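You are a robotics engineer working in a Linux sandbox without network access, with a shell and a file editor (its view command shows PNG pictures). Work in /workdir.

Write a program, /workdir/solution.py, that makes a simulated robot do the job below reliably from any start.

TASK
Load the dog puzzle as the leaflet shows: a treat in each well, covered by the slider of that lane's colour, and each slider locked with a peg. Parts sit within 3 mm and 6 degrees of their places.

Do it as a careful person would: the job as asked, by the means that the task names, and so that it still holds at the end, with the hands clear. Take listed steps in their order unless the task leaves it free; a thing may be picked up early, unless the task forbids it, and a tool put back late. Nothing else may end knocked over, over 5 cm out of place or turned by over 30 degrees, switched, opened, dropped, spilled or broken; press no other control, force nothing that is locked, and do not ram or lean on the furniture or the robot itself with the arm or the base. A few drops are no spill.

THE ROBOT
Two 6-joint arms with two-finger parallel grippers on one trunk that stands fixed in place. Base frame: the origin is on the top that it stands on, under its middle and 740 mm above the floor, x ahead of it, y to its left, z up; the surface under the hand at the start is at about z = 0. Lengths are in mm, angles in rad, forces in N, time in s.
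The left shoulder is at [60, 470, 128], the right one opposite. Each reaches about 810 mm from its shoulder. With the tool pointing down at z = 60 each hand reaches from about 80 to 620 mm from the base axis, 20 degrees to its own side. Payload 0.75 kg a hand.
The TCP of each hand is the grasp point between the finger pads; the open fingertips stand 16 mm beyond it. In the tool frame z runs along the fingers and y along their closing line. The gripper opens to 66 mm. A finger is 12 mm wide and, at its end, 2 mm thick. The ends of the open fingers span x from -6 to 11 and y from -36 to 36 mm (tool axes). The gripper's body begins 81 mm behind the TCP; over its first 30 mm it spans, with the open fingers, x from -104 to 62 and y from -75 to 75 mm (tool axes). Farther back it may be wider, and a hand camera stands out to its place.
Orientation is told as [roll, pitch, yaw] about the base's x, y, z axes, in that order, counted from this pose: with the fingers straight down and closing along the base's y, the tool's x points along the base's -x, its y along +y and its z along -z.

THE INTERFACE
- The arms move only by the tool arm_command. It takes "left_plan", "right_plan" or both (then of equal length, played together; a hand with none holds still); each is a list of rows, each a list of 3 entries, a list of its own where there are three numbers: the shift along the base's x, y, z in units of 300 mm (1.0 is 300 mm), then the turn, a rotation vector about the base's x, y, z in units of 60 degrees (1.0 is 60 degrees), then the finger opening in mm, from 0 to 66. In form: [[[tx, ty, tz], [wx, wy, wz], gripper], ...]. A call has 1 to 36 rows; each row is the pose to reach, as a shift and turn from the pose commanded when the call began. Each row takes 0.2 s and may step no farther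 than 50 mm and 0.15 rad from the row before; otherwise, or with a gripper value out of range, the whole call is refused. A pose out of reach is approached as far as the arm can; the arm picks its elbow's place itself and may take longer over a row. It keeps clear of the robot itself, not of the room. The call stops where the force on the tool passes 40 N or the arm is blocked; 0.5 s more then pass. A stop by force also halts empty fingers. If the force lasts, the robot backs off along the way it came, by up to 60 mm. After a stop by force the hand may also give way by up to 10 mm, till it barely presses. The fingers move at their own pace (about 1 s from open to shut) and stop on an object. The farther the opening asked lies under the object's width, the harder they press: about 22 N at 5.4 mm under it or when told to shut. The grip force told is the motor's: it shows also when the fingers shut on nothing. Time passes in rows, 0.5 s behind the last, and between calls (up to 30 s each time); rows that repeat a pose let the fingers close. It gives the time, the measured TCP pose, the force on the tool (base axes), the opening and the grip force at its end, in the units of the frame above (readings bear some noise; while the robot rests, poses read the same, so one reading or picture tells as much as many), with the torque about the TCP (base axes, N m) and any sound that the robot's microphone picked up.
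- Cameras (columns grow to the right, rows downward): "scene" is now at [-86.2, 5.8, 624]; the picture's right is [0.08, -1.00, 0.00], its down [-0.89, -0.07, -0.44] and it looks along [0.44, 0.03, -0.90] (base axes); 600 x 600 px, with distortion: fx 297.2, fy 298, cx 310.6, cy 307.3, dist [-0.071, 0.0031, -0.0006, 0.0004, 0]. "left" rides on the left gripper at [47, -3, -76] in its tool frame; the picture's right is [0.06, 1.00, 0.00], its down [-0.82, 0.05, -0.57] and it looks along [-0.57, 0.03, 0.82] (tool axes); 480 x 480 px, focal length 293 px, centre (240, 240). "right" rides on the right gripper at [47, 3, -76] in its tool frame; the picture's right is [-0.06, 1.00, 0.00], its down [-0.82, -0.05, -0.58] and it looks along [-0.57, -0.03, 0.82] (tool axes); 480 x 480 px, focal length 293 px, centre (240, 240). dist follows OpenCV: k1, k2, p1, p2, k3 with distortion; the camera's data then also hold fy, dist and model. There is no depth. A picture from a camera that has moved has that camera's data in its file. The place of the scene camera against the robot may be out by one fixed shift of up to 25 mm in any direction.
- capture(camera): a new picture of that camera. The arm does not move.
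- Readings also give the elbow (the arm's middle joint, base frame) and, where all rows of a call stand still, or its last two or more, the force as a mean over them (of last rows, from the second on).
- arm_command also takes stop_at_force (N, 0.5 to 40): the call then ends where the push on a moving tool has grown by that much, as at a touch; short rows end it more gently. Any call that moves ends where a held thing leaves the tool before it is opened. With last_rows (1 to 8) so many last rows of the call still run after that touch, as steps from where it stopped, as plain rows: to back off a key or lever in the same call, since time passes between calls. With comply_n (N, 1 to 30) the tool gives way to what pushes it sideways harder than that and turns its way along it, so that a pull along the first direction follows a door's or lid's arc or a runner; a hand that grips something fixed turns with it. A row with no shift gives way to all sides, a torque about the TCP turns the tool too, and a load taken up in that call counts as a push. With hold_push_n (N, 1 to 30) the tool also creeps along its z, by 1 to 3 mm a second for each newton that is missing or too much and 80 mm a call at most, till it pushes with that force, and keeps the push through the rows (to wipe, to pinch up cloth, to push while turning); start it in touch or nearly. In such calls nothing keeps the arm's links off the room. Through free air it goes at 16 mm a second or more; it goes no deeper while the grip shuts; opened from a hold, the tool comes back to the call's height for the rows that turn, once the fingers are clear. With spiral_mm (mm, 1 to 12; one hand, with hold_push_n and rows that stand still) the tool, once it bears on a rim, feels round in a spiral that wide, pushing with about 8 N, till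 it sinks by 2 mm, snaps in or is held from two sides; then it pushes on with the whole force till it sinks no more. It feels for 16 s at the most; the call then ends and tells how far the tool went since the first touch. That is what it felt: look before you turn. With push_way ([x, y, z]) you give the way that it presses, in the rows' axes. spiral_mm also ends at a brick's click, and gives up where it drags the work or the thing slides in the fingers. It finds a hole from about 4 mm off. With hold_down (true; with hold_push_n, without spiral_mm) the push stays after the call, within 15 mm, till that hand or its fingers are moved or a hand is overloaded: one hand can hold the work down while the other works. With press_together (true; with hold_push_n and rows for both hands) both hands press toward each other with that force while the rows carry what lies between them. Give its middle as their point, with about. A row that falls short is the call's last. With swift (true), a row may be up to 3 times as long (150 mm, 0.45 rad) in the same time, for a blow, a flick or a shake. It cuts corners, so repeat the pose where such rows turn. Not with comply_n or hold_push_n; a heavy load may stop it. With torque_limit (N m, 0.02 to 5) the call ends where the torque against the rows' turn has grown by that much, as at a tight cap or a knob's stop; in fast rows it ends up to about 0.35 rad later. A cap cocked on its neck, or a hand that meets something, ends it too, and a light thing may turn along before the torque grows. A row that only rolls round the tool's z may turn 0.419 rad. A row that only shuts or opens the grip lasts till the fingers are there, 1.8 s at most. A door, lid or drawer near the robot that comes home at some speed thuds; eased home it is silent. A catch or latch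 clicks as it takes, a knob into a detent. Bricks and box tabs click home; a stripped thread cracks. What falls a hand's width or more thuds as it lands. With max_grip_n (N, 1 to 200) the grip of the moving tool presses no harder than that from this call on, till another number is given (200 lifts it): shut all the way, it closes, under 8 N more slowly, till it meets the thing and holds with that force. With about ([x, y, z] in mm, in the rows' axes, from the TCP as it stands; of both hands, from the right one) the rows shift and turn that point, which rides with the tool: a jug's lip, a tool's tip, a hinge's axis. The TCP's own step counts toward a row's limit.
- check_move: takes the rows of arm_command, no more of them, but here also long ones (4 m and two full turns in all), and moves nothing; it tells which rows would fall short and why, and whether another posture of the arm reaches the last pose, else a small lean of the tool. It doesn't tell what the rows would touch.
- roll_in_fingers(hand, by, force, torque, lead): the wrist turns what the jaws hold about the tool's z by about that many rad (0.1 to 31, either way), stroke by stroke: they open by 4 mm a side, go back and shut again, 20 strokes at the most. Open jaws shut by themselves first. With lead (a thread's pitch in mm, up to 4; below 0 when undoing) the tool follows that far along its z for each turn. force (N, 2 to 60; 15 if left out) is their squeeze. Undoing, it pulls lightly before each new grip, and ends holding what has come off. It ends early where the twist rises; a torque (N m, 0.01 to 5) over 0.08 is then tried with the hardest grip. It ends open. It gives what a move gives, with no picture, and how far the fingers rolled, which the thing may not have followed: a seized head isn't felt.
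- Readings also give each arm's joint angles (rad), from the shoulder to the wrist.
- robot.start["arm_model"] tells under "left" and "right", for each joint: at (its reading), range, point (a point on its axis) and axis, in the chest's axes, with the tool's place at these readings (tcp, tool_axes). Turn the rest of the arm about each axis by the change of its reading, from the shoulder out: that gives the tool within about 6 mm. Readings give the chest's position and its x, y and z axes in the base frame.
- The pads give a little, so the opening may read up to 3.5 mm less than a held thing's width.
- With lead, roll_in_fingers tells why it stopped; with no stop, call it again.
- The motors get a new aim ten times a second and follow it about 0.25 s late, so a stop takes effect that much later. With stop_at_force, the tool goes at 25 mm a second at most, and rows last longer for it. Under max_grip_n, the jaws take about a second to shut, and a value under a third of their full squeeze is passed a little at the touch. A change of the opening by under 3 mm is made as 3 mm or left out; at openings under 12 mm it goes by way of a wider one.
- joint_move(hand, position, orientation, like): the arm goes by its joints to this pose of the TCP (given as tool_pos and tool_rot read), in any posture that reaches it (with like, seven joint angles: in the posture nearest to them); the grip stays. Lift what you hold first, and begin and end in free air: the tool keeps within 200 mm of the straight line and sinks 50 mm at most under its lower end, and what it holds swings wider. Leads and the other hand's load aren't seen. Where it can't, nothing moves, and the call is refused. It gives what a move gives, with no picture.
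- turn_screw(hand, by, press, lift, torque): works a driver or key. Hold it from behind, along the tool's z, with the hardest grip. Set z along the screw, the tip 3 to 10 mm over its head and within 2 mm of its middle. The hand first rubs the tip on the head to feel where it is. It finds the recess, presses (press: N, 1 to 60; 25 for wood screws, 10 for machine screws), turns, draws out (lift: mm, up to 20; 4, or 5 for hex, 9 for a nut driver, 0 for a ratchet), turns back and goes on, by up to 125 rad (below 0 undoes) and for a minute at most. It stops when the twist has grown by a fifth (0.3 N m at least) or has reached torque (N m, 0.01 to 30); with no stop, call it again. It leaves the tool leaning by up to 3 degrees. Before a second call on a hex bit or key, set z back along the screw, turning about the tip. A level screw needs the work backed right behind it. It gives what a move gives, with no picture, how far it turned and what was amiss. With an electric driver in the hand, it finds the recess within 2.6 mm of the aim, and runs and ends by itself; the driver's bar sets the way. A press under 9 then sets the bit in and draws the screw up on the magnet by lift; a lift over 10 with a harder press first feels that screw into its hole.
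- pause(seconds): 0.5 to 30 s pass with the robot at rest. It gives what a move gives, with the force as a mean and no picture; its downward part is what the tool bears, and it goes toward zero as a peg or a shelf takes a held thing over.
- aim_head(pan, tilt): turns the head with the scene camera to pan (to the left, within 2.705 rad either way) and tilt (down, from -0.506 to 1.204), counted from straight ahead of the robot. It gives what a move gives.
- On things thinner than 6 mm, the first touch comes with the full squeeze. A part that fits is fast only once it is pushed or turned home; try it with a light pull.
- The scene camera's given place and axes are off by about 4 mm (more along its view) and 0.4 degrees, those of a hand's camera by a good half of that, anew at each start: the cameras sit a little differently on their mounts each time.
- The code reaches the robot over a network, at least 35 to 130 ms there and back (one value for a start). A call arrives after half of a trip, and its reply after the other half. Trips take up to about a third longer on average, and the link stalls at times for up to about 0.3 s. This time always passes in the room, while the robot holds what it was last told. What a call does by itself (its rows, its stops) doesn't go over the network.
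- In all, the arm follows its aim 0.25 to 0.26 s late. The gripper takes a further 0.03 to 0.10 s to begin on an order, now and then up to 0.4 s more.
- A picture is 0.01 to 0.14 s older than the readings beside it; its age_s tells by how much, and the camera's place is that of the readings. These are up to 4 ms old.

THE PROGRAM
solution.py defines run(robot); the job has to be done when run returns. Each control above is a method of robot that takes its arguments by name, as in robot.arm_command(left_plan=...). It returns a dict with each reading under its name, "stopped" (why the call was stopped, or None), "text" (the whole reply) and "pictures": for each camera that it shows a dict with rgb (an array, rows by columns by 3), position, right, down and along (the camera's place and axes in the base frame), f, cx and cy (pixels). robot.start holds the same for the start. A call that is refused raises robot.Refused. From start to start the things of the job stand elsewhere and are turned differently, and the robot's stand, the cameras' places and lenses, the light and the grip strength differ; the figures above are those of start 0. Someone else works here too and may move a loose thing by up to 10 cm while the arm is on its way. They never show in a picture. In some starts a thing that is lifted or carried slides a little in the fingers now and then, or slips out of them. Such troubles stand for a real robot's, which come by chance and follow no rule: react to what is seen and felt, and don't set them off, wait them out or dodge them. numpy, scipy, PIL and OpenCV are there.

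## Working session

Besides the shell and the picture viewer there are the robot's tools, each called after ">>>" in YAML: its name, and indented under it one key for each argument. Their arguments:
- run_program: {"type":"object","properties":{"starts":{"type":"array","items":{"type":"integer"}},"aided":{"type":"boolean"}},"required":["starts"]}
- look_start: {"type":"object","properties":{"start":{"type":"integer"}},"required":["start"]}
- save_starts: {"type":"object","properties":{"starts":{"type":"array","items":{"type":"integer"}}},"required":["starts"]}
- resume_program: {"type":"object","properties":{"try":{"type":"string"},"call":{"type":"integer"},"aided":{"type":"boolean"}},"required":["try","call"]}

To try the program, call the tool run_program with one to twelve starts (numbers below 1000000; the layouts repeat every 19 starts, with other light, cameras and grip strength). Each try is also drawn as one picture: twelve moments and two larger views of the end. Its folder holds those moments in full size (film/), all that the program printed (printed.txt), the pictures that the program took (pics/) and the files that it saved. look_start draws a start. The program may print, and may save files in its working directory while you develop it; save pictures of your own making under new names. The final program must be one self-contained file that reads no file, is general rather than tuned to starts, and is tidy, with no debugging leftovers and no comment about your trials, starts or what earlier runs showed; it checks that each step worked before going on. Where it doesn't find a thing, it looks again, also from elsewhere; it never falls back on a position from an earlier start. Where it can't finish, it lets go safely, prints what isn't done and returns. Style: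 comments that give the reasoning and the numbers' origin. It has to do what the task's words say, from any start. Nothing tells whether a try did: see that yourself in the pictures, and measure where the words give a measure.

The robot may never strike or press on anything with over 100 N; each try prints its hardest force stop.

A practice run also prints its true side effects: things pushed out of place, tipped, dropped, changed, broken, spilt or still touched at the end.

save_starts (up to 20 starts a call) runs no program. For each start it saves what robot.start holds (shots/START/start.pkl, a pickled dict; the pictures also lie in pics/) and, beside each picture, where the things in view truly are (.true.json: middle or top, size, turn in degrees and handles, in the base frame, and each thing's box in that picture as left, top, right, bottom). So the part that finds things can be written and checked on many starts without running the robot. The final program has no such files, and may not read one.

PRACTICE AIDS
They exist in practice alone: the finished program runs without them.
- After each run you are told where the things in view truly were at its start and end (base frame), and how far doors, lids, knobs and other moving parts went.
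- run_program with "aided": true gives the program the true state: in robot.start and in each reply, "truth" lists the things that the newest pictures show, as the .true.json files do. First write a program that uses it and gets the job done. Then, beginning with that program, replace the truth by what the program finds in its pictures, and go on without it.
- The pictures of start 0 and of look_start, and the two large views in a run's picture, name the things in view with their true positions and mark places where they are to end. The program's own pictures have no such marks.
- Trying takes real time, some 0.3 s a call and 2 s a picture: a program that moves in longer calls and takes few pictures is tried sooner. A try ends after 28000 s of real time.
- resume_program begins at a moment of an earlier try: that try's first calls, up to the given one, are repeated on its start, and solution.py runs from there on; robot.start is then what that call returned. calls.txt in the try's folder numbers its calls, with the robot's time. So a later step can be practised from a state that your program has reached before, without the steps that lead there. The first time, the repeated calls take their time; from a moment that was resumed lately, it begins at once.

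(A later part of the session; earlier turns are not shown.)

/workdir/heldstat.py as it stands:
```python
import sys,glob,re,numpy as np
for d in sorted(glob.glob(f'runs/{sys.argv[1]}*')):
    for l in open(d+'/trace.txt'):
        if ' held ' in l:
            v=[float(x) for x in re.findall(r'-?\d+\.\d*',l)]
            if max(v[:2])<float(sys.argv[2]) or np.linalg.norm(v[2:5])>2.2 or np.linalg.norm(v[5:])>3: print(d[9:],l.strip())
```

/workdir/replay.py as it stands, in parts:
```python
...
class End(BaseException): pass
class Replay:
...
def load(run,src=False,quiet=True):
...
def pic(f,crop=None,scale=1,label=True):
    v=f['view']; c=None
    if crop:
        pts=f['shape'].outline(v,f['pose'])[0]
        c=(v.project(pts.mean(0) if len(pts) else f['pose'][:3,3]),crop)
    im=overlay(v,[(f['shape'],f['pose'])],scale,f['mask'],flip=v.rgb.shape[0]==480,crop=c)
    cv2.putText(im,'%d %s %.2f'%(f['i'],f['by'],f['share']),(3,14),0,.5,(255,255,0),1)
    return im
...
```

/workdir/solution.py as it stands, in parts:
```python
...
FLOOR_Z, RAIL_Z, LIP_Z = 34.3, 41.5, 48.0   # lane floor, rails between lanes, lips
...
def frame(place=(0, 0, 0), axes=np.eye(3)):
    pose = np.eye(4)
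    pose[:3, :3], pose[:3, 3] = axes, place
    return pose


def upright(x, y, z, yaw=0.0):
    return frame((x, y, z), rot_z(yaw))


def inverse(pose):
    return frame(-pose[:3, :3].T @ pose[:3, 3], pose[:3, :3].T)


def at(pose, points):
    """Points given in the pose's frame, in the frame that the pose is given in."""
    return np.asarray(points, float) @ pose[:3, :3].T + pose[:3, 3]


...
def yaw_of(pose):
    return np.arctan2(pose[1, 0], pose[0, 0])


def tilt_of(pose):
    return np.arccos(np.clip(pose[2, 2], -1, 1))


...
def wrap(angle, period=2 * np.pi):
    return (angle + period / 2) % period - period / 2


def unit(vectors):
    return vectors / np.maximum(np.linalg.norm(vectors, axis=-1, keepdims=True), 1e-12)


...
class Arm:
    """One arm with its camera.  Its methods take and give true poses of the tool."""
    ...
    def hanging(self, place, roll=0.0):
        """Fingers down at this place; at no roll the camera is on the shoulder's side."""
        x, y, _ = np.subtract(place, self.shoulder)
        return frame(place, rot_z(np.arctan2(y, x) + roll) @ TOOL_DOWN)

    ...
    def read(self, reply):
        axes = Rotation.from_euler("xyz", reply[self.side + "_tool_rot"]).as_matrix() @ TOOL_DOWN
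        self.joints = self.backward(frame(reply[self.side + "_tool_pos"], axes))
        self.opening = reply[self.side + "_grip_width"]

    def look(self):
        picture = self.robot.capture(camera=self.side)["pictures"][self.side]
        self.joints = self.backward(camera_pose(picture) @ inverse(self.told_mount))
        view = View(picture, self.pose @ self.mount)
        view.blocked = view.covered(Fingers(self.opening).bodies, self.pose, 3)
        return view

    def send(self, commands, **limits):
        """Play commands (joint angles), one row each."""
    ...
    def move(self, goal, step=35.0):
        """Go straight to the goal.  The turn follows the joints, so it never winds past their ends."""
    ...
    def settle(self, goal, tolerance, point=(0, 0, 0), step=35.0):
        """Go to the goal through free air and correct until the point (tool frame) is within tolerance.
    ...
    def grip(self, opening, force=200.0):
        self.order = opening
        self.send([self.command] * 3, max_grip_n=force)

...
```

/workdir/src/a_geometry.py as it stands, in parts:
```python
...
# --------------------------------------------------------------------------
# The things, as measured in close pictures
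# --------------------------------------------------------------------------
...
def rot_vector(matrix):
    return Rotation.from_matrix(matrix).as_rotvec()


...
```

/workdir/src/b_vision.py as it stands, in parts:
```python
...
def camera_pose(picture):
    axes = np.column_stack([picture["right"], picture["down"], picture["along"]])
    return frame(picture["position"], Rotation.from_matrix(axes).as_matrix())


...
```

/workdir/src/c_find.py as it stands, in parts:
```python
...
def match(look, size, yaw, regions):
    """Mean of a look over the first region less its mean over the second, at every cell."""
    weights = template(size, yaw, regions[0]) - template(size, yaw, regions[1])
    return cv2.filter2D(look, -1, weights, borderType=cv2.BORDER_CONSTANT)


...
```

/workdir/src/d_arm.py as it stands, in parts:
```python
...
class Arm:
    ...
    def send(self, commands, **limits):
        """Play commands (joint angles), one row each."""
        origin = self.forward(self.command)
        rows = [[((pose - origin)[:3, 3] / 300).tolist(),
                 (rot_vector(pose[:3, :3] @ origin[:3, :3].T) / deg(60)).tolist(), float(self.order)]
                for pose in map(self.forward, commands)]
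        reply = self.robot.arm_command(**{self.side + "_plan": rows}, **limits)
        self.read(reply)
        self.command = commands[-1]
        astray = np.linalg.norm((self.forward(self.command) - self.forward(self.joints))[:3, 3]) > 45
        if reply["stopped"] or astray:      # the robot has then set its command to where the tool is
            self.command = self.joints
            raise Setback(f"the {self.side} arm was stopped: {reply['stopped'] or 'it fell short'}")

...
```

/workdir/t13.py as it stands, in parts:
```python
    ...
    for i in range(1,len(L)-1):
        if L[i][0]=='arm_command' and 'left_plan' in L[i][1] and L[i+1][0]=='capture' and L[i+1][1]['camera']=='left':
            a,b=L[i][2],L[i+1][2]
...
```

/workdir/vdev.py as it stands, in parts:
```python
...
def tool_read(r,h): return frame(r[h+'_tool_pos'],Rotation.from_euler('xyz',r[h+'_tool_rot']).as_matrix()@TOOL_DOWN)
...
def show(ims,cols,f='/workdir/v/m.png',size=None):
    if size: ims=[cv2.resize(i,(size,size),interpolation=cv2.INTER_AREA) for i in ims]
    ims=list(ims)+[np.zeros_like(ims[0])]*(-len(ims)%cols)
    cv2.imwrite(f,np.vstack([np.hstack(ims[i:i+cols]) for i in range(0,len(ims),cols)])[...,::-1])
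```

View /workdir/v/m.png

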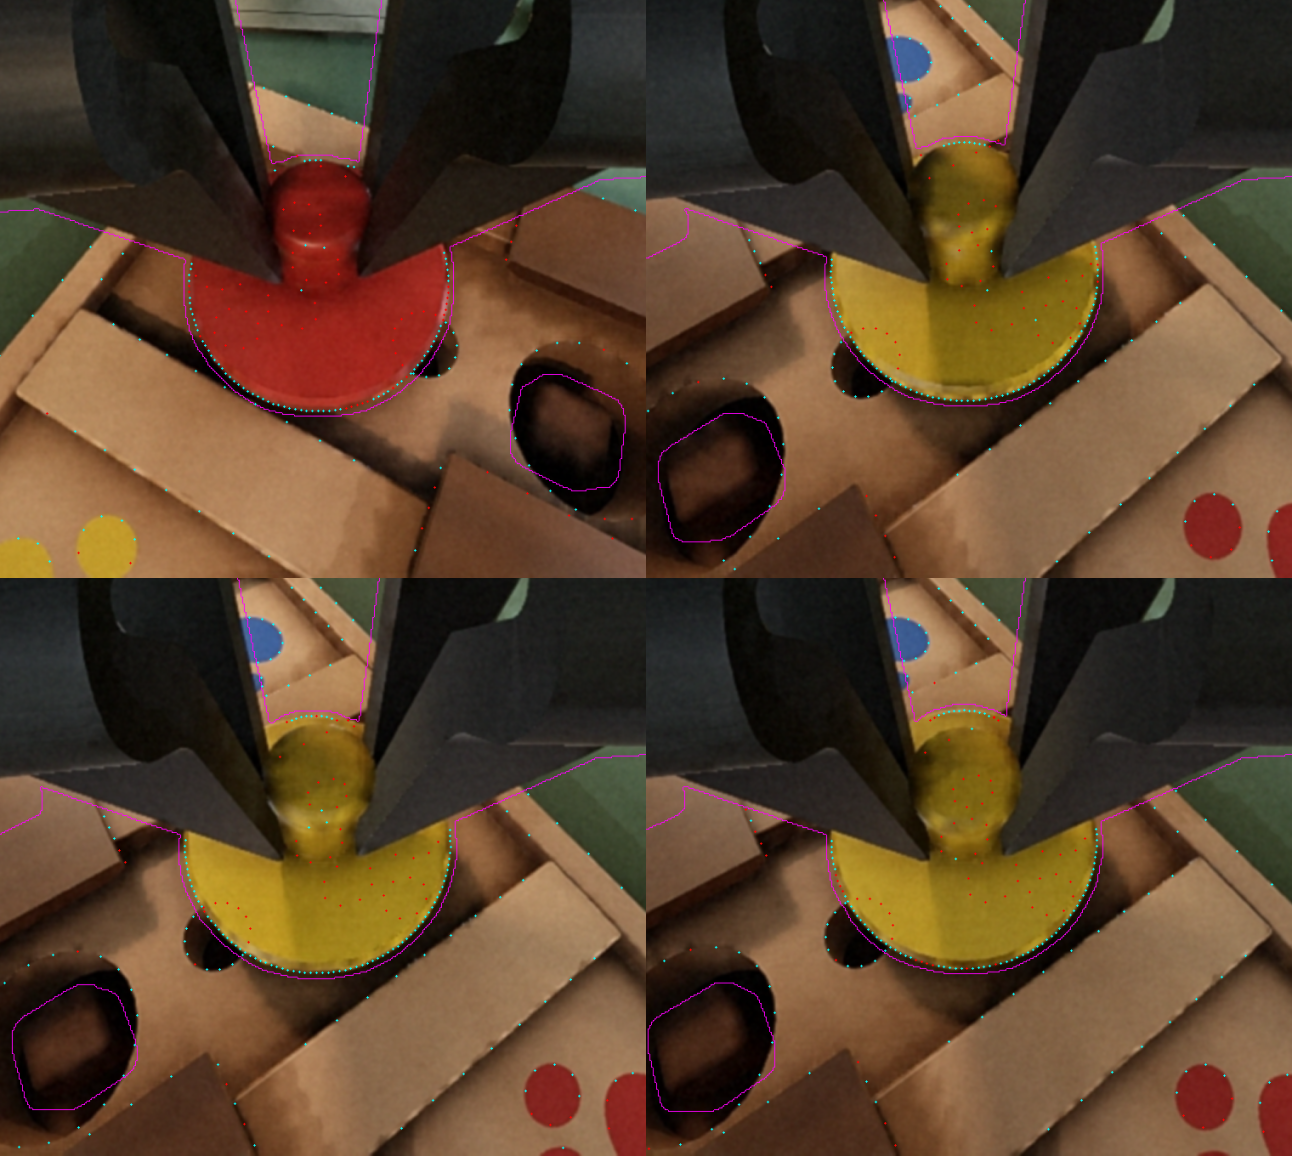

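```bash
cd /workdir && cat > chk.py <<'E'
import re,glob,sys,numpy as np
np.set_printoptions(suppress=True,precision=1,linewidth=170)
A={}
for f in sorted(sum((glob.glob('runs/%s*/trace.txt'%p) for p in sys.argv[1:]),[])):
    last={}
    for l in open(f):
        m=re.match(r'(\d+)\s+check (\w+) in the (\w+) lane share ([\d.]+) \[(.*?)\] \[(.*?)\]',l)
        if m: last[m[2],m[3]]=(f.split('/')[1],int(m[1]),float(m[4]),*map(float,m[5].split()),*map(float,m[6].split()))
    for (k,lane),v in last.items(): A.setdefault(k,[]).append(v)
for k,V in A.items():
    N=np.array([v[2:] for v in V]); d=np.hypot(N[:,1],N[:,2]); yaw=(N[:,6]+45)%90-45
    print(k,len(V),'share min',np.sort(N[:,0])[:5].round(2).tolist(),'mean',N[:,1:4].mean(0),'sd',N[:,1:4].std(0),'dist top',np.sort(d)[::-1][:8],'yaw top',np.sort(abs(yaw))[::-1][:8],'tilt',np.sort(np.hypot(N[:,4],N[:,5]))[::-1][:4])
    print('   worst',[(V[i][0],V[i][1]) for i in np.argsort(-d)[:3]],'yaw',[(V[i][0],V[i][1]) for i in np.argsort(-abs(yaw))[:3]])
E
python3 chk.py 012 013; echo; cat runs/013*/trace.txt | grep "lower slider" | awk '{print $5}' | wc -l; for r in runs/012* runs/013*; do echo -n "$(grep -c 'lower slider' $r/trace.txt)/$(grep -c 'lower peg' $r/trace.txt) "; done; echo; python3 heldstat.py 013 0.5 | tail -20
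```

```text
treat 66 share min [0.53, 0.58, 0.61, 0.61, 0.61] mean [0.2 0.  0.1] sd [1.  0.8 0.2] dist top [3.3 2.8 2.3 2.  1.9 1.9 1.8 1.8] yaw top [5.6 3.7 3.1 2.9 2.9 2.8 2.8 2.6] tilt [0. 0. 0. 0.]
   worst [('013_start5005', 62), ('012_start15', 61), ('013_start7007', 132)] yaw [('012_start27', 61), ('013_start10010', 134), ('012_start36', 98)]
slider 64 share min [0.49, 0.53, 0.56, 0.57, 0.57] mean [-0.3 -0.1 -0.2] sd [1.1 0.3 0.3] dist top [2.9 2.  1.8 1.7 1.7 1.7 1.6 1.6] yaw top [0. 0. 0. 0. 0. 0. 0. 0.] tilt [0.1 0.1 0.  0. ]
   worst [('012_start2', 270), ('013_start6006', 267), ('013_start4004', 189)] yaw [('012_start10', 163), ('012_start10', 196), ('012_start10', 235)]
peg 52 share min [0.68, 0.8, 0.84, 0.9, 0.91] mean [ 0.  -0.2 -0. ] sd [0.3 0.4 0.2] dist top [1.3 1.  0.9 0.9 0.8 0.8 0.7 0.7] yaw top [1.2 0.8 0.8 0.8 0.7 0.6 0.6 0.6] tilt [1.2 0.9 0.8 0.7]
   worst [('012_start22', 298), ('013_start6006', 297), ('013_start12012', 375)] yaw [('013_start11011', 340), ('012_start36', 336), ('012_start27', 335)]

104
6/12 6/19 6/12 10/12 6/12 8/12 6/14 6/12 6/12 30/12 6/12 34/0 6/8 6/14 6/12 6/0 6/0 6/12 6/12 6/12 10/8 6/0 
start4004 119    held treat 0.38 0.42 [ 0.29 -0.07  0.34] [ 0.    0.21 -0.  ]
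start4004 231    held slider 0.80 0.80 [-1.49 -0.01 -0.78] [-0.11  3.17 -0.  ]
start5005 55    held treat 0.29 0.29 [ 0.48 -0.09  0.48] [ 0.   -0.53 -0.  ]
start5005 90    held treat 0.39 0.39 [-0.41 -0.05  0.21] [ 0.   -0.13 -0.  ]
start6006 49    held treat 0.37 0.35 [-0.21 -0.17  0.89] [ 0.   -2.55  0.  ]
start6006 110    held treat 0.44 0.24 [-0.14 -0.11 -0.02] [ 0.    0.04 -0.  ]
start6006 280    held peg 1.00 1.00 [1.13 0.15 0.22] [-0.99  3.17  0.  ]
start6006 285    held peg 0.88 0.88 [ 1.39  0.26 -0.14] [-0.73  2.91  0.  ]
start6006 288    held peg 0.93 0.95 [ 1.31  0.11 -0.03] [-0.9   3.19  0.  ]
start7007 51    held treat 0.37 0.47 [-3.28  0.29 -0.71] [-0.    1.04  0.  ]
start7007 93    held treat 0.15 0.35 [-4.69  0.13 -1.  ] [-0.    0.23  0.  ]
start7007 123    held treat 0.15 0.25 [-4.88  0.17 -0.96] [-0.    0.07  0.  ]
start8008 47    held treat 0.31 0.31 [-0.49  0.02  0.37] [-0.   -1.32  0.  ]
start8008 49    held treat 0.00 0.42 [-4.38 -0.   -0.44] [ 0.   -0.95 -0.  ]
start8008 83    held treat 0.44 0.42 [-2.73 -0.07 -0.42] [ 0.   -0.19 -0.  ]
start8008 113    held treat 0.43 0.43 [-2.84  0.05 -0.44] [-0.  -0.3  0. ]
start8008 155    held slider 0.89 0.89 [-0.39 -0.19 -1.44] [-0.01  5.71  0.  ]
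start8008 158    held slider 0.92 0.93 [-0.52 -0.13 -1.29] [ 0.3   6.25 -0.  ]
start8008 208    held slider 0.49 0.95 [ 0.61 -0.15 -1.24] [0.12 6.08 0.  ]
start8008 210    held slider 0.51 0.95 [ 0.16 -0.15 -0.82] [ 0.08  7.36 -0.  ]
```

```bash
cd /workdir && for x in 013_start5005:62 012_start15:61 013_start7007:132 012_start27:61 013_start10010:134; do r=${x%:*}; i=${x#*:}; echo $x; awk -v i=$i '$1<=i && $1>i-22' runs/$r/trace.txt | cut -c1-130; done; python3 - <<'E'
from replay import *
from vdev import *
ims=[]
for run,i in (('013_start5005/',62),('012_start15/',61),('013_start7007/',132),('012_start27/',61)):
    D=load(run)
    L=[f for f in D['fits'] if f['by']=='sight_load' and f['i']<i]
    ii=sorted({f['i'] for f in L})[-3:]
    for j in (ii[0],ii[2]): ims.append(pic([f for f in L if f['i']==j][0],45,4))
    ims.append(pic([f for f in D['fits'] if f['by']=='sight_seated' and f['i']==i][0],45,4))
show(ims,6,size=250)
E
```

```text
013_start5005:62
44    held treat 1.00 1.00 [0.16 0.03 0.41] [ 0.    1.12 -0.  ]
49    held treat 0.66 0.37 [ 0.45 -0.1   0.2 ] [ 0.    0.88 -0.  ]
55    held treat 0.29 0.29 [ 0.48 -0.09  0.48] [ 0.   -0.53 -0.  ]
57    lower treat short 3.4 tip [ 1.55  1.29 13.98]
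58    lower treat short 1.8 tip [ 1.58 -0.29  6.55]
59    lower treat short 4.1 tip [2.67 0.01 3.09]
62    check treat in the blue lane share 0.86 [ 3.16 -1.04  0.25] [-0.   -0.01  0.43]
012_start15:61
44    held treat 0.92 0.92 [-0.54  0.02  0.74] [ 0.    0.07 -0.  ]
49    held treat 0.76 0.84 [-0.32  0.12 -0.17] [-0.   1.7  0. ]
51    held treat 0.36 0.32 [-1.49  0.07 -1.31] [-0.   1.9 -0. ]
56    lower treat short 2.5 tip [ 0.58 -0.73 13.39]
57    lower treat short 0.9 tip [0.25 0.53 5.84]
58    lower treat short 2.3 tip [ 0.96 -0.5   1.29]
61    check treat in the blue lane share 0.81 [1.34 2.48 0.16] [ 0.02  0.01 -1.34]
013_start7007:132
116    held treat 1.00 1.00 [0.   0.08 0.61] [ 0.   -1.17 -0.  ]
121    held treat 0.69 0.68 [0.16 0.09 0.06] [-0.    0.53  0.  ]
123    held treat 0.15 0.25 [-4.88  0.17 -0.96] [-0.    0.07  0.  ]
127    lower treat short -1.4 tip [-0.49  0.08  9.91]
128    lower treat short 4.5 tip [ 2.99 -0.97  9.59]
129    lower treat short 2.6 tip [-0.53 -0.72  1.59]
132    check treat in the red lane share 1.00 [ 1.18 -1.95  0.19] [ 0.01  0.   -0.81]
012_start27:61
43    held treat 1.00 1.00 [ 0.27 -0.03  0.11] [-0.    0.58  0.  ]
47    held treat 0.69 0.40 [ 0.38 -0.03 -0.05] [ 0.    0.92 -0.  ]
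54    held treat 0.31 0.45 [-3.55 -0.02 -0.82] [-0.    0.49  0.  ]
56    lower treat short 0.5 tip [-0.54  0.78 10.77]
57    lower treat short 1.9 tip [-0.15  1.11  6.56]
58    lower treat short 1.2 tip [0.03 0.36 0.17]
61    check treat in the blue lane share 0.92 [ 1.   -0.52  0.12] [-0.01  0.01  5.61]
013_start10010:134
116    held treat 0.37 0.33 [0.17 0.09 0.15] [-0.   -0.34  0.  ]
124    held treat 0.00 0.28 [10.39 -0.05  1.03] [ 0.    2.38 -0.  ]
129    lower treat short -1.3 tip [-0.3   0.49  9.62]
130    lower treat short -0.4 tip [ 1.36 -1.04  4.6 ]
131    lower treat short -2.2 tip [-0.79  0.68 -3.19]
134    check treat in the yellow lane share 0.75 [ 1.75 -0.32 -0.03] [-0.01 -0.01 -3.72]
```

View /workdir/v/m.png

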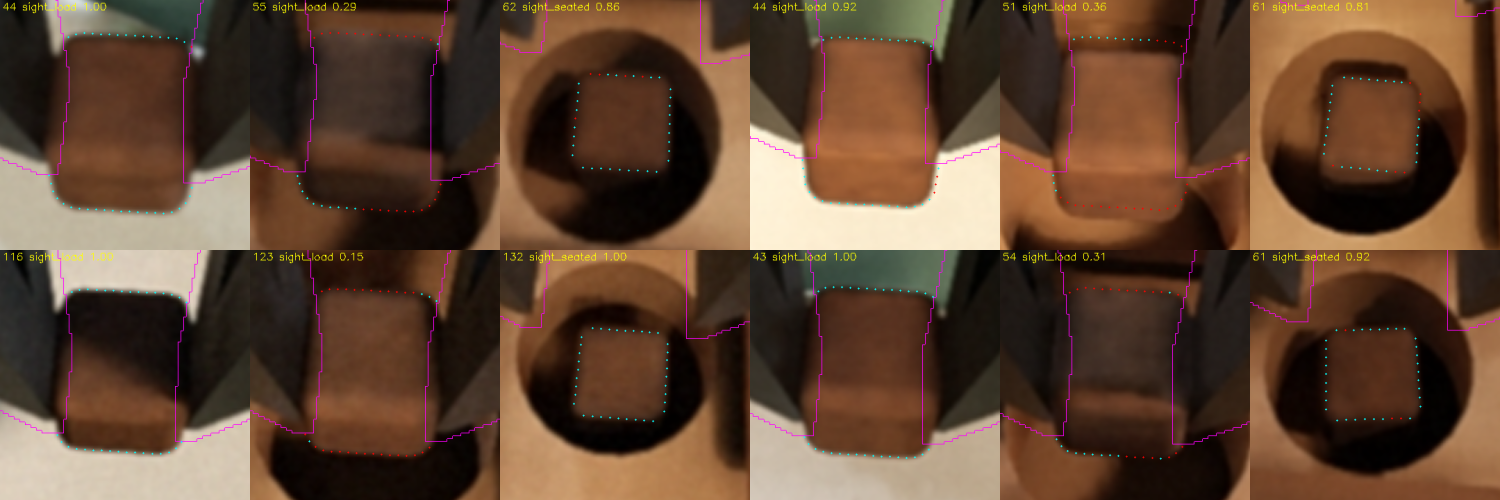

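```bash
cd /workdir && cat > tst.py <<'E'
"""treat placements: where the treat was let go (by the readings) and where it was then seen"""
from replay import *
from vdev import *
run=sys.argv[1]
d='/workdir/runs/'+run
log=pickle.load(open(d+'/log.pkl','rb'))
code=open(d+'/solution.py').read().split('# ===== development')[0]
G={}; exec(code,G); R=Replay(log); out=[]; J=G['Job']; cur={}
lo,lg,ss=J.lower,J.let_go,J.sight_seated
def lower(s,seat,*a,**k): cur['seat']=seat; return lo(s,seat,*a,**k)
def let_go(s,*a,**k):
    L=s.load
    if L.part.kind=='slider': raise End()
    cur.update(held=L.held,tool=L.arm.pose,part=L.part,side=L.arm.side,w=L.arm.opening); r=lg(s,*a,**k); cur['tool2']=L.arm.pose; cur['w2']=L.arm.opening; return r
def seated(s,arm,part,*a,**k):
    p=ss(s,arm,part,*a,**k)
    if p is not None and part.kind=='treat' and 'seat' in cur: out.append(dict(cur,seen=p,station=part.stations[-1],board=s.board,i=R.i,run=run)); cur.clear()
    return p
J.lower,J.let_go,J.sight_seated=lower,let_go,seated
try:
    with contextlib.redirect_stdout(io.StringIO()): G['run'](R)
except End: pass
for o in out: o.pop('part')
pickle.dump(out,open('cache/tst_%s.pkl'%run,'wb'))
E
ls runs | grep -E "^01[23]_" | OMP_NUM_THREADS=1 timeout 560 xargs -P2 -n1 python3 tst.py
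cat > tst2.py <<'E'
from vdev import *
import sys
rows=[]
for f in sorted(sum((glob.glob('cache/tst_%s*'%p) for p in sys.argv[1:]),[])):
    for o in pickle.load(open(f,'rb')):
        seat=o['seat']; B=upright(*seat[:3,3],yaw_of(o['board'])); rel=inverse(B)@o['tool']@o['held']; T=inverse(B)@o['tool']
        mid=at(rel,(0,0,8.5)); seen=(o['seen']-o['station'])[:3,3]
        ey=unit(T[:2,1]); ex=np.array([ey[1],-ey[0]]); ex*=np.sign(ex@T[:2,0]); A=np.array([ex,ey])
        yaw0=wrap(np.arctan2(ey[1],ey[0]),np.pi/2); yaw1=wrap(yaw_of(o['seen']),np.pi/2)
        c=16-at(o['held'],(0,0,17))[2]
        rows.append([*A@mid[:2],*A@(seen[:2]-mid[:2]),np.degrees(yaw0),np.degrees(yaw1-yaw0),rel[2,3]+seat[2,3]-12,c,np.degrees(T[:2,2]@ex),np.degrees(tilt_of(rel)),np.linalg.norm((o['tool2']-o['tool'])[:3,3]),o['w'],o['w2'],np.hypot(*seen[:2])])
        if abs(rows[-1][5])>2.7 or np.hypot(*rows[-1][2:4])>1.6: print(o['run'],o['i'],o['side'][0],np.array(rows[-1]))
R=np.array(rows); print('cols: relx rely dx dy yaw0 dyaw h c lean tilt moved w w2 dist'); print('mean',R.mean(0)); print('sd  ',R.std(0))
print('corr with |d|',[round(np.corrcoef(np.hypot(R[:,2],R[:,3]),abs(R[:,k]))[0,1],2) for k in range(6,11)],'with |dyaw|',[round(np.corrcoef(abs(R[:,5]),abs(R[:,k]))[0,1],2) for k in range(6,11)])
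print('dist',np.sort(R[:,-1])[::-1][:10],'yaw',np.sort(abs(R[:,4]+R[:,5]))[::-1][:10],len(R))
E
python3 tst2.py 012 013
```

```text
012_start15 61 l [-0.97 -0.41 -1.51 -0.93 -0.05 -1.28 10.22  6.52 -7.3   0.52  1.65 15.8  20.1   2.82]
012_start15 94 l [-0.49 -0.76 -0.03 -1.1  -0.09 -2.81  9.04  8.4  -0.79  0.31  1.31 15.8  19.8   1.94]
012_start2 124 l [ 0.21  0.57  0.59 -0.1  -0.28  3.16  5.55 10.38  0.07  0.08  0.55 16.3  17.8   0.93]
012_start22 123 l [ 0.32  0.66  0.85 -1.93 -0.   -0.75  9.42  9.69  1.12  0.41  0.78 16.   19.9   1.73]
012_start27 61 l [ 0.01  0.26 -1.01 -0.78 -0.02  5.63  9.99 11.91 -0.94  0.67  1.37 15.8  19.8   1.13]
012_start36 98 l [-0.6   0.48  0.64  1.14  0.1  -3.21  9.86  7.87  1.19  0.11  0.98 16.   19.9   1.62]
013_start10010 134 l [ 0.83  0.69  0.93 -0.37  0.03 -3.75  5.66  7.47 -0.12  0.21  0.99 15.9  19.8   1.78]
013_start10010 167 l [ 0.14  1.09  0.55 -0.36  0.37 -3.15  7.7   5.02 -0.37  0.51  2.89 15.9  20.1   1.  ]
013_start3003 56 l [-0.02 -0.29  1.05 -1.44  0.04 -1.77  8.55  5.71  0.64  0.29  1.33 16.   20.1   2.02]
013_start6006 62 l [-0.72  0.58  1.23 -1.68  0.16 -0.47  8.66  8.47  0.35  0.1   3.62 16.2  20.2   1.21]
013_start7007 65 l [-0.9   0.18  1.47  0.13  0.02  2.76 10.1  11.52 -6.48  0.37  0.46 16.   19.6   0.65]
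cols: relx rely dx dy yaw0 dyaw h c lean tilt moved w w2 dist
mean [-0.24 -0.07  0.43 -0.47  0.01  0.26  8.27  8.63 -0.27  0.29  1.19 16.05 19.75  1.2 ]
sd   [0.62 0.52 0.63 0.58 0.17 1.65 1.32 1.91 1.94 0.18 0.8  0.17 0.6  0.55]
corr with |d| [np.float64(0.16), np.float64(0.13), np.float64(0.3), np.float64(0.16), np.float64(0.29)] with |dyaw| [np.float64(-0.08), np.float64(0.08), np.float64(-0.1), np.float64(0.12), np.float64(-0.12)]
dist [3.33 2.82 2.28 2.02 1.94 1.88 1.85 1.84 1.79 1.78] yaw [5.61 3.72 3.12 2.91 2.89 2.79 2.78 2.65 2.43 2.4 ] 66
```

```bash
cd /workdir && grep -n "def lower\|def let_go\|def sight_seated\|WELL_Z +\|grip_point, pad" runs/011_start9/solution.py runs/010_start2/solution.py; cat score.py; cat > tst3.py <<'E'
from vdev import *
import sys
rows=[]
for f in sorted(sum((glob.glob('cache/tst_%s*'%p) for p in sys.argv[1:]),[])):
    for o in pickle.load(open(f,'rb')):
        seat=o['seat']; T=o['tool']; tip=at(T,(3,0,16)); d=FLOOR_Z-(tip[2]-seat[2,3]+21)
        mv=(o['tool2']-o['tool'])[:3,3]
        rows.append([d,o['w2'],*(mv@T[:3,:2]),mv[2]])
R=np.array(rows); R=R[np.argsort(R[:,0])]; print(R[:8]);print(R[-22:]); print(R.mean(0),R.std(0))
E
python3 tst3.py 012 013
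```

```text
runs/011_start9/solution.py:859:    grip_point, pad, width, gape, force = (0, 0, 13.0), (3.0, 0, 11.0), TREAT_SIZE, 36.0, 4.5
runs/011_start9/solution.py:874:    grip_point, pad, width, gape, force = (0, 0, 26.0), (1.5, 0, 0.0), 2 * KNOB_R, 40.0, 200.0
runs/011_start9/solution.py:892:    grip_point, pad, width, gape, force = (0, 0, BALL_Z), (1.5, 0, 4.0), 2 * BALL_R, 34.0, 200.0
runs/011_start9/solution.py:1151:    def let_go(self, opening):
runs/011_start9/solution.py:1155:    def lower(self, seat):
runs/011_start9/solution.py:1180:    def sight_seated(self, arm, part):
runs/010_start2/solution.py:848:    grip_point, pad, width, gape, force = (0, 0, 13.0), (3.0, 0, 11.0), TREAT_SIZE, 36.0, 4.5
runs/010_start2/solution.py:863:    grip_point, pad, width, gape, force = (0, 0, 26.0), (1.5, 0, 0.0), 2 * KNOB_R, 40.0, 200.0
runs/010_start2/solution.py:881:    grip_point, pad, width, gape, force = (0, 0, BALL_Z), (1.5, 0, 4.0), 2 * BALL_R, 34.0, 200.0
runs/010_start2/solution.py:1140:    def let_go(self, opening):
runs/010_start2/solution.py:1144:    def lower(self, seat):
runs/010_start2/solution.py:1166:    def sight_seated(self, arm, part):
"""score.py RUN : each part's last true pose in the board's frame, from the aided log"""
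import pickle,sys,glob,numpy as np
for d in sorted(glob.glob(f'runs/{sys.argv[1]}*')):
    L=pickle.load(open(d+'/log.pkl','rb')); last={}
    for n,k,r in L:
        if n!='capture' or 'truth' not in r: continue
        B=[t for t in r['truth'] if 'board' in t['name']]
        if not B: continue
        B=B[0]; a=np.radians(B['yaw']); R=np.array([[np.cos(a),np.sin(a)],[-np.sin(a),np.cos(a)]])
        for t in r['truth']:
            p=R@(np.array(t['centre'][:2])-B['centre'][:2]); lane=int(np.clip(round(p[0]/78),-1,1))
            for kind,y,z,per in (('treat',37.1,21,90),('slider',37.1,51,0),('peg',0,48,180)):
                if t['name'].endswith(kind) and abs(p[0])<125 and abs(p[1])<80 and t['centre'][2]<z+4:
                    last[kind,lane]=(np.hypot(p[0]-78*lane,p[1]-y),abs((t['yaw']-B['yaw']+per/2)%per-per/2) if per else 0)
    print(d[5:],' | '.join(kind+' '+' '.join('%.1f/%d'%last.get((kind,l),(99,99)) for l in (-1,0,1)) for kind in ('treat','slider','peg')))
[[ 0.4  20.2   1.16 -1.06 -1.96]
 [ 0.51 20.    0.29  0.5  -0.49]
 [ 1.45 20.1   0.53 -0.4  -1.57]
 [ 1.72 19.9   0.27 -0.2  -1.19]
 [ 2.23 20.1   0.94 -0.34 -2.72]
 [ 2.55 19.9  -0.39  0.35 -0.92]
 [ 2.59 20.3   0.32 -0.02 -0.81]
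 [ 2.72 20.1  -0.12 -0.2  -1.31]]
[[ 6.77 19.6  -0.05  0.18 -0.42]
 [ 6.85 20.   -0.02 -0.1  -0.58]
 [ 6.91 18.6  -0.03  1.03 -0.99]
 [ 6.91 20.   -0.1   0.45 -0.31]
 [ 6.96 19.8   0.12  0.4  -0.9 ]
 [ 7.01 19.2  -0.22  0.59 -0.9 ]
 [ 7.06 20.1   0.33  0.8  -0.3 ]
 [ 7.13 19.6  -0.24  1.24  0.  ]
 [ 7.16 19.2  -0.01 -0.28 -0.83]
 [ 7.25 19.8   0.11 -1.13 -0.4 ]
 [ 7.28 19.7  -0.35 -0.36  0.02]
 [ 7.56 19.6   0.96  0.27 -0.58]
 [ 8.04 19.8   0.23 -0.46 -1.28]
 [ 8.08 19.   -0.09  0.58 -0.1 ]
 [ 8.14 19.8  -1.51  0.73 -0.95]
 [ 8.47 19.8   0.17  0.13 -0.3 ]
 [ 8.75 20.4   0.64 -0.23 -1.24]
 [ 9.36 18.8  -0.24  0.86  0.08]
 [ 9.65 17.9   0.05 -0.08 -0.1 ]
 [ 9.96 17.8  -0.19 -0.47 -0.21]
 [10.03 17.    0.49 -0.07 -0.62]
 [10.58 19.2   0.12  0.07 -0.  ]]
[ 5.45 19.75  0.15  0.11 -0.88] [2.34 0.6  0.57 0.55 0.81]
```

```bash
cd /workdir && cat > cr.py <<'E'
from vdev import *
A={}
for d in sorted(glob.glob('runs/013*'))[:6]:
    L=pickle.load(open(d+'/log.pkl','rb'))
    st=L[0][2]; told={h:inverse(tool_read(st,h))@camera_pose(st['pictures'][h]) for h in ('left','right')}
    prev=None
    for i,(n,k,r) in enumerate(L[1:],1):
        if n=='arm_command':
            h='left' if 'left_plan' in k else 'right'; rows=k[h+'_plan']; T=tool_read(r,h)
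            still=all(np.abs(x[0]).max()<1e-9 for x in rows)
            if prev and prev[0]==h and still: A.setdefault(('grip' if rows[0][2]==0 else 'open')+' after '+prev[3],[]).append(np.r_[(T-prev[1])[:3,3],r['time']-prev[2]])
            step=np.linalg.norm(np.subtract(rows[-1][0],rows[-2][0] if len(rows)>1 else 0))*300
            prev=(h,T,r['time'],'still' if still else 'small' if step<7 else 'big')
        elif n=='capture' and prev and k['camera']==prev[0]:
            T=camera_pose(r['pictures'][prev[0]])@inverse(told[prev[0]])
            A.setdefault('capture after '+prev[3],[]).append(np.r_[(T-prev[1])[:3,3],r.get('time',0)-prev[2]]); prev=(prev[0],T,r.get('time',0),'capture')
for k,v in A.items(): v=np.array(v); print('%-22s'%k,len(v),'mean',v.mean(0),'rms',np.sqrt((v**2).mean(0)))
E
python3 cr.py; sed -n 55,62p runs/013_start5005/calls.txt | cut -c1-400
```

```text
capture after big      320 mean [  -0.03    0.17   -0.2  -243.38] rms [  0.75   0.78   0.45 276.8 ]
capture after small    163 mean [   0.01    0.13    0.02 -207.14] rms [  0.67   0.74   0.26 249.29]
grip after small       31 mean [-0.05 -0.17  0.22  1.75] rms [0.52 0.63 0.65 1.8 ]
open after small       51 mean [ 0.02  0.17 -1.36  1.46] rms [0.64 0.62 1.73 1.49]
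grip after big         25 mean [-0.21  0.02 -0.01  2.16] rms [0.83 0.46 1.09 2.23]
55 81.8 s capture
56 82.7 s arm_command
57 84.0 s arm_command
58 85.6 s arm_command
59 87.1 s arm_command
60 88.3 s arm_command
61 90.1 s arm_command
62 90.2 s capture
```

```bash
cd /workdir && cat src/*.py > solution.py && cat >> solution.py <<'E'

def run(robot):
    np.set_printoptions(suppress=True, precision=2, linewidth=170)
    arm = Arm(robot, "left"); rng = np.random.default_rng(0)
    base = arm.hanging((260, 60, 130))
    arm.settle(base, 2.0)
    for n in range(14):
        size = (20, 3, 1)[n % 3]
        goal = frame(rng.normal(size=3) * size) @ base
        arm.move(goal, step=6); out = [(arm.pose - goal)[:3, 3]]
        if n % 2:
            arm.look(); out.append((arm.pose - goal)[:3, 3])
        else:
            arm.read(robot.pause(seconds=0.5)); out.append((arm.pose - goal)[:3, 3])
        arm.read(robot.pause(seconds=0.5)); out.append((arm.pose - goal)[:3, 3])
        arm.read(robot.pause(seconds=1.5)); out.append((arm.pose - goal)[:3, 3])
        arm.send([arm.command] * 2); out.append((arm.pose - goal)[:3, 3])
        arm.grip(20 if n % 2 else 30); out.append((arm.pose - goal)[:3, 3])
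        print(size, 'look ' if n % 2 else 'pause', *out)
        base = goal
E
```

```text
(no output)
```

>>> run_program:
  starts: [3]
  aided: true

```text
start 3: the program ran to its end; ended at 108 s after 88 calls; force stops 0; side effects: none; picture: runs/014_start3/film.png
truly, at the start (base frame, mm): dog puzzle board middle [271.0, 53.0, 24.0], turned 32.0 degrees; liver treat middle [270.0, 385.0, 13.0], turned -132.0 degrees; red slider middle [594.0, -257.0, 17.0], turned 128.0 degrees; bone peg middle [368.0, 379.0, 41.0], turned 2.0 degrees; liver treat middle [243.0, 332.0, 13.0], turned -112.0 degrees; yellow slider middle [482.0, -159.0, 17.0], turned 102.0 degrees; bone peg middle [370.0, 314.0, 41.0], turned 2.0 degrees; liver treat middle [216.0, 278.0, 13.0], turned -92.0 degrees; blue slider middle [238.0, -215.0, 17.0], turned -41.0 degrees; bone peg middle [372.0, 249.0, 41.0], turned 2.0 degrees; peg block middle [370.0, 314.0, 11.0], turned -88.0 degrees; treat dish middle [243.0, 332.0, 5.0], turned -117.0 degrees; leaflet middle [610.0, 131.0, 133.0], turned -88.0 degrees
truly, at the end (base frame, mm): dog puzzle board middle [271.0, 53.0, 24.0], turned 32.0 degrees; liver treat middle [270.0, 385.0, 13.0], turned -132.0 degrees; red slider middle [594.0, -257.0, 17.0], turned 128.0 degrees; bone peg middle [368.0, 379.0, 41.0], turned 2.0 degrees; liver treat middle [243.0, 332.0, 13.0], turned -112.0 degrees; yellow slider middle [482.0, -159.0, 17.0], turned 102.0 degrees; bone peg middle [370.0, 314.0, 41.0], turned 2.0 degrees; liver treat middle [216.0, 278.0, 13.0], turned -92.0 degrees; blue slider middle [238.0, -215.0, 17.0], turned -41.0 degrees; bone peg middle [372.0, 249.0, 41.0], turned 2.0 degrees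; treat dish middle [243.0, 332.0, 5.0], turned -117.0 degrees; peg block middle [370.0, 314.0, 11.0], turned -88.0 degrees; leaflet middle [610.0, 131.0, 133.0], turned -88.0 degrees
20 pause [-3.21  3.64 -6.91] [-3.11  3.44 -6.51] [-2.91  3.34 -6.31] [-3.01  3.04 -5.41] [-2.91  2.94 -5.11] [-3.11  2.64 -4.61]
3 look  [-1.83  2.75 -5.69] [-2.28  2.76 -5.76] [-1.63  2.65 -5.59] [-1.43  2.35 -5.39] [-1.33  2.25 -5.29] [-1.23  2.15 -5.19]
1 pause [-2.83  0.9  -4.39] [-2.83  0.8  -4.09] [-3.13  0.8  -3.59] [-3.03  0.7  -3.19] [-2.83  0.6  -2.99] [-3.03  0.4  -2.69]
20 look  [-3.82 -3.03 -0.92] [-4.24 -3.17 -1.2 ] [-3.82 -3.13 -0.42] [-4.12 -3.43  0.28] [-4.02 -3.53  0.58] [-3.22 -3.73  0.68]
3 pause [-5.15 -2.28 -1.68] [-5.25 -2.18 -1.48] [-5.35 -2.08 -1.38] [-5.45 -1.98 -1.18] [-5.45 -1.88 -0.88] [-5.45 -1.88 -0.58]
1 look  [-4.22 -1.13 -0.26] [-4.58 -0.89 -0.61] [-4.22 -1.23 -0.26] [-4.12 -1.33 -0.26] [-4.12 -1.43 -0.36] [-3.72 -1.43 -0.36]
20 pause [-5.65 -2.88 -0.89] [-5.75 -2.48 -0.99] [-5.75 -2.38 -0.89] [-5.95 -1.98 -0.79] [-5.95 -1.88 -0.69] [-5.65 -1.68 -0.59]
3 look  [-5.15 -3.49  0.05] [-5.13 -3.26 -0.27] [-5.05 -3.69  0.15] [-4.95 -3.89  0.25] [-4.85 -3.99  0.35] [-5.05 -3.79  0.25]
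1 pause [-4.95 -3.58  0.9 ] [-4.65 -3.28  1.  ] [-4.55 -3.18  1.1 ] [-4.15 -2.98  1.3 ] [-4.15 -2.98  1.4 ] [-3.85 -2.98  1.1 ]
20 look  [-3.82 -1.83 -0.61] [-3.72 -1.93 -0.62] [-3.72 -2.23 -0.31] [-3.62 -2.33 -0.31] [-3.62 -2.43 -0.31] [-3.82 -2.63 -0.31]
3 pause [-1.29 -1.1  -1.33] [-1.49 -0.9  -1.13] [-1.49 -0.8  -1.03] [-1.69 -0.7  -0.83] [-2.09 -0.5  -0.53] [-2.19 -0.5  -0.43]
1 look  [-2.43 -0.61 -0.68] [-2.36 -0.68 -0.96] [-2.43 -0.71 -0.68] [-2.43 -0.81 -0.68] [-2.43 -0.91 -0.68] [-2.53 -1.11 -0.58]
20 pause [-4.65 -1.92 -2.46] [-4.65 -2.02 -2.06] [-4.55 -2.12 -1.36] [-4.65 -2.32 -0.66] [-4.75 -2.32 -0.36] [-4.75 -1.82  0.24]
3 look  [-6.03 -3.24 -0.71] [-6.13 -2.97 -0.92] [-5.23 -3.54 -0.51] [-5.13 -3.74 -0.41] [-5.03 -3.84 -0.31] [-5.13 -3.94 -0.41]
```

```bash
cd /workdir && cat > cr2.py <<'E'
from vdev import *
for d in sorted(glob.glob('runs/013*'))[:7]:
    L=pickle.load(open(d+'/log.pkl','rb')); A={}
    st=L[0][2]; told={h:inverse(tool_read(st,h))@camera_pose(st['pictures'][h]) for h in ('left','right')}
    prev=None
    for i,(n,k,r) in enumerate(L[1:],1):
        if n=='arm_command':
            h='left' if 'left_plan' in k else 'right'; prev=(h,tool_read(r,h))
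        elif n=='capture' and prev and k['camera']==prev[0]:
            T=camera_pose(r['pictures'][prev[0]])@inverse(told[prev[0]]); e=inverse(prev[1])@T
            A.setdefault(prev[0],[]).append(np.r_[e[:3,3],1000*rot_vector(e[:3,:3]),(T-prev[1])[:3,3]])
    for h,v in A.items(): v=np.array(v); print(d[9:],h[0],len(v),'mean',v.mean(0)[:6],'sd',v.std(0), told[h][:3,3])
r=[x for x in L if x[0]=='capture'][3][2]; print(r.keys()); print(r['text'][:900]); print({k:v for k,v in list(r['pictures'].values())[0].items() if k!='rgb'})
E
python3 cr2.py
```

```text
start1001 l 67 mean [-0.07 -0.09  0.03 -1.34 -0.84 -0.76] sd [0.26 0.19 0.2  0.7  0.86 0.73 0.2  0.25 0.2 ] [ 46.86  -2.32 -75.96]
start1001 r 11 mean [ 1.06  0.27 -0.01 -1.21 -0.36 -0.88] sd [0.66 0.39 0.13 0.61 0.71 1.05 0.39 0.74 0.13] [ 46.41   1.54 -74.81]
start10010 l 22 mean [-0.47 -0.19  0.38 -0.42  0.22 -0.72] sd [0.24 0.26 0.3  0.72 1.06 1.01 0.2  0.24 0.3 ] [ 47.32  -2.92 -76.22]
start10010 r 55 mean [-1.86  0.39  0.16 -1.01 -0.25 -0.51] sd [1.01 0.27 0.52 0.94 0.8  0.85 0.87 0.78 0.51] [ 48.45   3.5  -74.51]
start11011 l 51 mean [-0.01 -0.27 -0.11 -1.13 -0.31  0.06] sd [0.35 0.29 0.28 0.67 0.88 0.87 0.31 0.28 0.28] [ 47.14  -2.62 -75.78]
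start11011 r 28 mean [-0.95 -0.29  0.06 -0.51  1.46 -0.16] sd [0.4  0.43 0.34 0.65 0.96 0.84 0.31 0.47 0.34] [ 47.2    4.04 -74.64]
start12012 l 65 mean [-0.32 -0.27  0.31  0.47 -0.77 -0.35] sd [0.3  0.28 0.36 0.78 0.95 0.92 0.49 0.24 0.36] [ 47.36  -2.71 -76.16]
start12012 r 22 mean [-1.14 -1.02  0.23 -0.26  1.36 -1.69] sd [0.43 0.56 0.5  0.71 0.82 1.38 0.39 0.52 0.5 ] [ 46.75   4.29 -74.76]
start2002 l 75 mean [-0.32  0.17  0.22  1.58 -0.16 -0.29] sd [0.27 0.26 0.31 0.9  0.91 0.76 0.25 0.29 0.31] [ 47.03  -3.33 -76.21]
start2002 r 22 mean [-0.67  1.09 -0.3   0.3  -1.37  0.75] sd [0.54 0.41 0.18 0.68 0.79 0.62 0.51 0.44 0.18] [ 48.76   2.51 -74.21]
start3003 l 37 mean [ 0.06 -0.46  0.36  0.24  0.41  0.9 ] sd [0.21 0.26 0.24 0.87 0.6  0.6  0.32 0.25 0.24] [ 47.14  -2.51 -76.18]
start3003 r 28 mean [-0.27 -0.63  0.2  -0.03  0.66 -0.19] sd [0.27 0.49 0.22 0.69 0.94 0.83 0.54 0.3  0.22] [ 46.36   3.86 -75.02]
start4004 l 58 mean [-0.06  0.31  0.01  1.19 -0.36 -0.77] sd [0.29 0.22 0.26 0.58 0.76 0.78 0.17 0.22 0.26] [ 46.92  -2.93 -75.91]
start4004 r 17 mean [ 1.08 -0.05 -0.03 -0.03 -0.02  0.35] sd [0.46 0.36 0.29 0.66 1.07 0.51 0.22 0.54 0.29] [ 46.16   1.68 -74.62]
dict_keys(['stopped', 'text', 'taken', 'pictures'])
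taken
{'position': array([312.9, 145.1, 230.3]), 'right': array([ 0.94, -0.33, -0.01]), 'down': array([-0.26, -0.76,  0.59]), 'along': array([-0.21, -0.55, -0.81]), 'f': 293.4, 'cx': 240.0, 'cy': 240.0, 'age_s': 0.033}
```

```bash
cd /workdir && cat > cr3.py <<'E'
from vdev import *
import sys
L=pickle.load(open('runs/013_start10010/log.pkl','rb'))
prev=None; n0=0
for i,(n,k,r) in enumerate(L[:250]):
    if n=='start': prev=('right',tool_read(r,'right'),r); pics=r['pictures']
    elif n=='arm_command':
        h='left' if 'left_plan' in k else 'right'; prev=(h,tool_read(r,h),r); continue
    elif n=='capture': pics=r['pictures']
    if prev[0]=='right' and 'right' in pics:
        e=inverse(prev[1])@camera_pose(pics['right'])
        print(i,e[:3,3],'w',prev[2]['right_grip_width'],'p',prev[1][:3,3].round(0),'q',np.array(prev[2]['right_joint angles']))
E
python3 cr3.py
```

```text
0 [ 48.45   3.5  -74.51] w 66.0 p [ 321. -146.  225.] q [0.89 0.21 0.   1.31 0.   1.64 0.89]
20 [ 46.53   4.17 -75.29] w 66.0 p [232. -67. 188.] q [1.16 0.28 0.   1.34 0.   1.53 0.01]
22 [ 45.92   3.72 -74.71] w 66.0 p [290. -51. 155.] q [ 1.06  0.42  0.    1.23  0.02  1.49 -1.03]
25 [ 47.96   4.31 -74.77] w 66.0 p [203.  -4. 154.] q [1.26 0.45 0.   1.19 0.03 1.49 0.97]
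27 [ 46.93   4.14 -74.51] w 66.0 p [244. -33. 127.] q [ 1.16  0.41  0.    1.33  0.03  1.38 -0.03]
60 [ 46.44   4.16 -74.44] w 36.0 p [131. -58. 114.] q [ 1.39  0.29  0.    1.57  0.01  1.35 -0.21]
64 [ 48.42   3.15 -73.87] w 36.0 p [132. -66.  63.] q [1.34 0.29 0.   1.76 0.12 1.1  1.24]
68 [ 48.38   3.5  -74.25] w 36.0 p [133. -66.  26.] q [1.34 0.35 0.   1.8  0.13 0.99 1.24]
72 [ 48.18   3.86 -75.17] w 15.9 p [133. -65.  63.] q [1.34 0.29 0.   1.75 0.12 1.1  1.28]
76 [ 47.05   4.29 -74.07] w 15.9 p [308. -65. 101.] q [ 1.01  0.49  0.    1.3   0.03  1.41 -0.05]
81 [ 47.2    4.16 -74.46] w 15.9 p [310. -66.  64.] q [ 1.01  0.52  0.    1.37  0.03  1.3  -0.05]
92 [ 47.21   4.1  -74.77] w 20.1 p [310. -67.  89.] q [ 1.    0.5   0.    1.33  0.03  1.37 -0.04]
172 [ 47.73   3.85 -74.31] w 39.9 p [ 405. -338.  114.] q [0.35 0.09 0.   1.85 0.03 1.19 0.06]
175 [ 48.44   3.56 -74.02] w 39.9 p [ 406. -339.   67.] q [0.35 0.16 0.   1.93 0.03 1.04 0.05]
177 [ 48.19   4.16 -74.4 ] w 39.9 p [ 406. -340.   30.] q [0.35 0.22 0.   1.98 0.03 0.92 0.06]
181 [ 48.27   3.84 -74.56] w 15.3 p [ 406. -339.   64.] q [0.35 0.16 0.   1.94 0.02 1.02 0.07]
186 [ 48.4    3.26 -74.46] w 15.3 p [344. -10. 105.] q [1.01 0.7  0.   0.93 0.01 1.51 1.01]
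189 [ 48.41   3.43 -74.9 ] w 15.3 p [345. -15.  75.] q [1.   0.7  0.   1.02 0.03 1.42 1.  ]
203 [ 48.62   3.23 -74.59] w 29.1 p [310. -78.  71.] q [0.99 0.42 0.   1.51 0.04 1.17 0.99]
206 [ 48.32   3.42 -74.79] w 28.2 p [309. -76. 121.] q [0.99 0.37 0.   1.41 0.04 1.31 0.99]
211 [ 46.83   4.32 -74.9 ] w 40.2 p [ 465. -146.  116.] q [ 0.66  0.59  0.    1.08  0.03  1.46 -0.16]
214 [ 47.32   4.19 -74.47] w 40.2 p [ 468. -149.   68.] q [ 0.66  0.62  0.    1.18  0.03  1.32 -0.17]
218 [ 47.57   3.98 -74.4 ] w 40.2 p [ 468. -150.   29.] q [ 0.65  0.67  0.    1.23  0.03  1.23 -0.16]
222 [ 47.72   4.42 -74.38] w 14.7 p [ 467. -150.   58.] q [ 0.65  0.64  0.    1.19  0.03  1.31 -0.16]
226 [ 45.92   3.8  -71.67] w 14.7 p [275.  28. 103.] q [ 1.16  0.73  0.    0.87  0.01  1.54 -0.95]
230 [ 45.71   3.66 -74.73] w 14.7 p [272.  29.  72.] q [ 1.16  0.73  0.    0.98  0.01  1.43 -0.94]
243 [ 46.     3.72 -74.34] w 14.7 p [271.  30. 103.] q [ 1.17  0.7   0.    0.92  0.01  1.5  -0.93]
246 [ 45.46   3.53 -74.55] w 14.7 p [274.  28.  74.] q [ 1.16  0.72  0.    0.98  0.01  1.43 -0.94]
```

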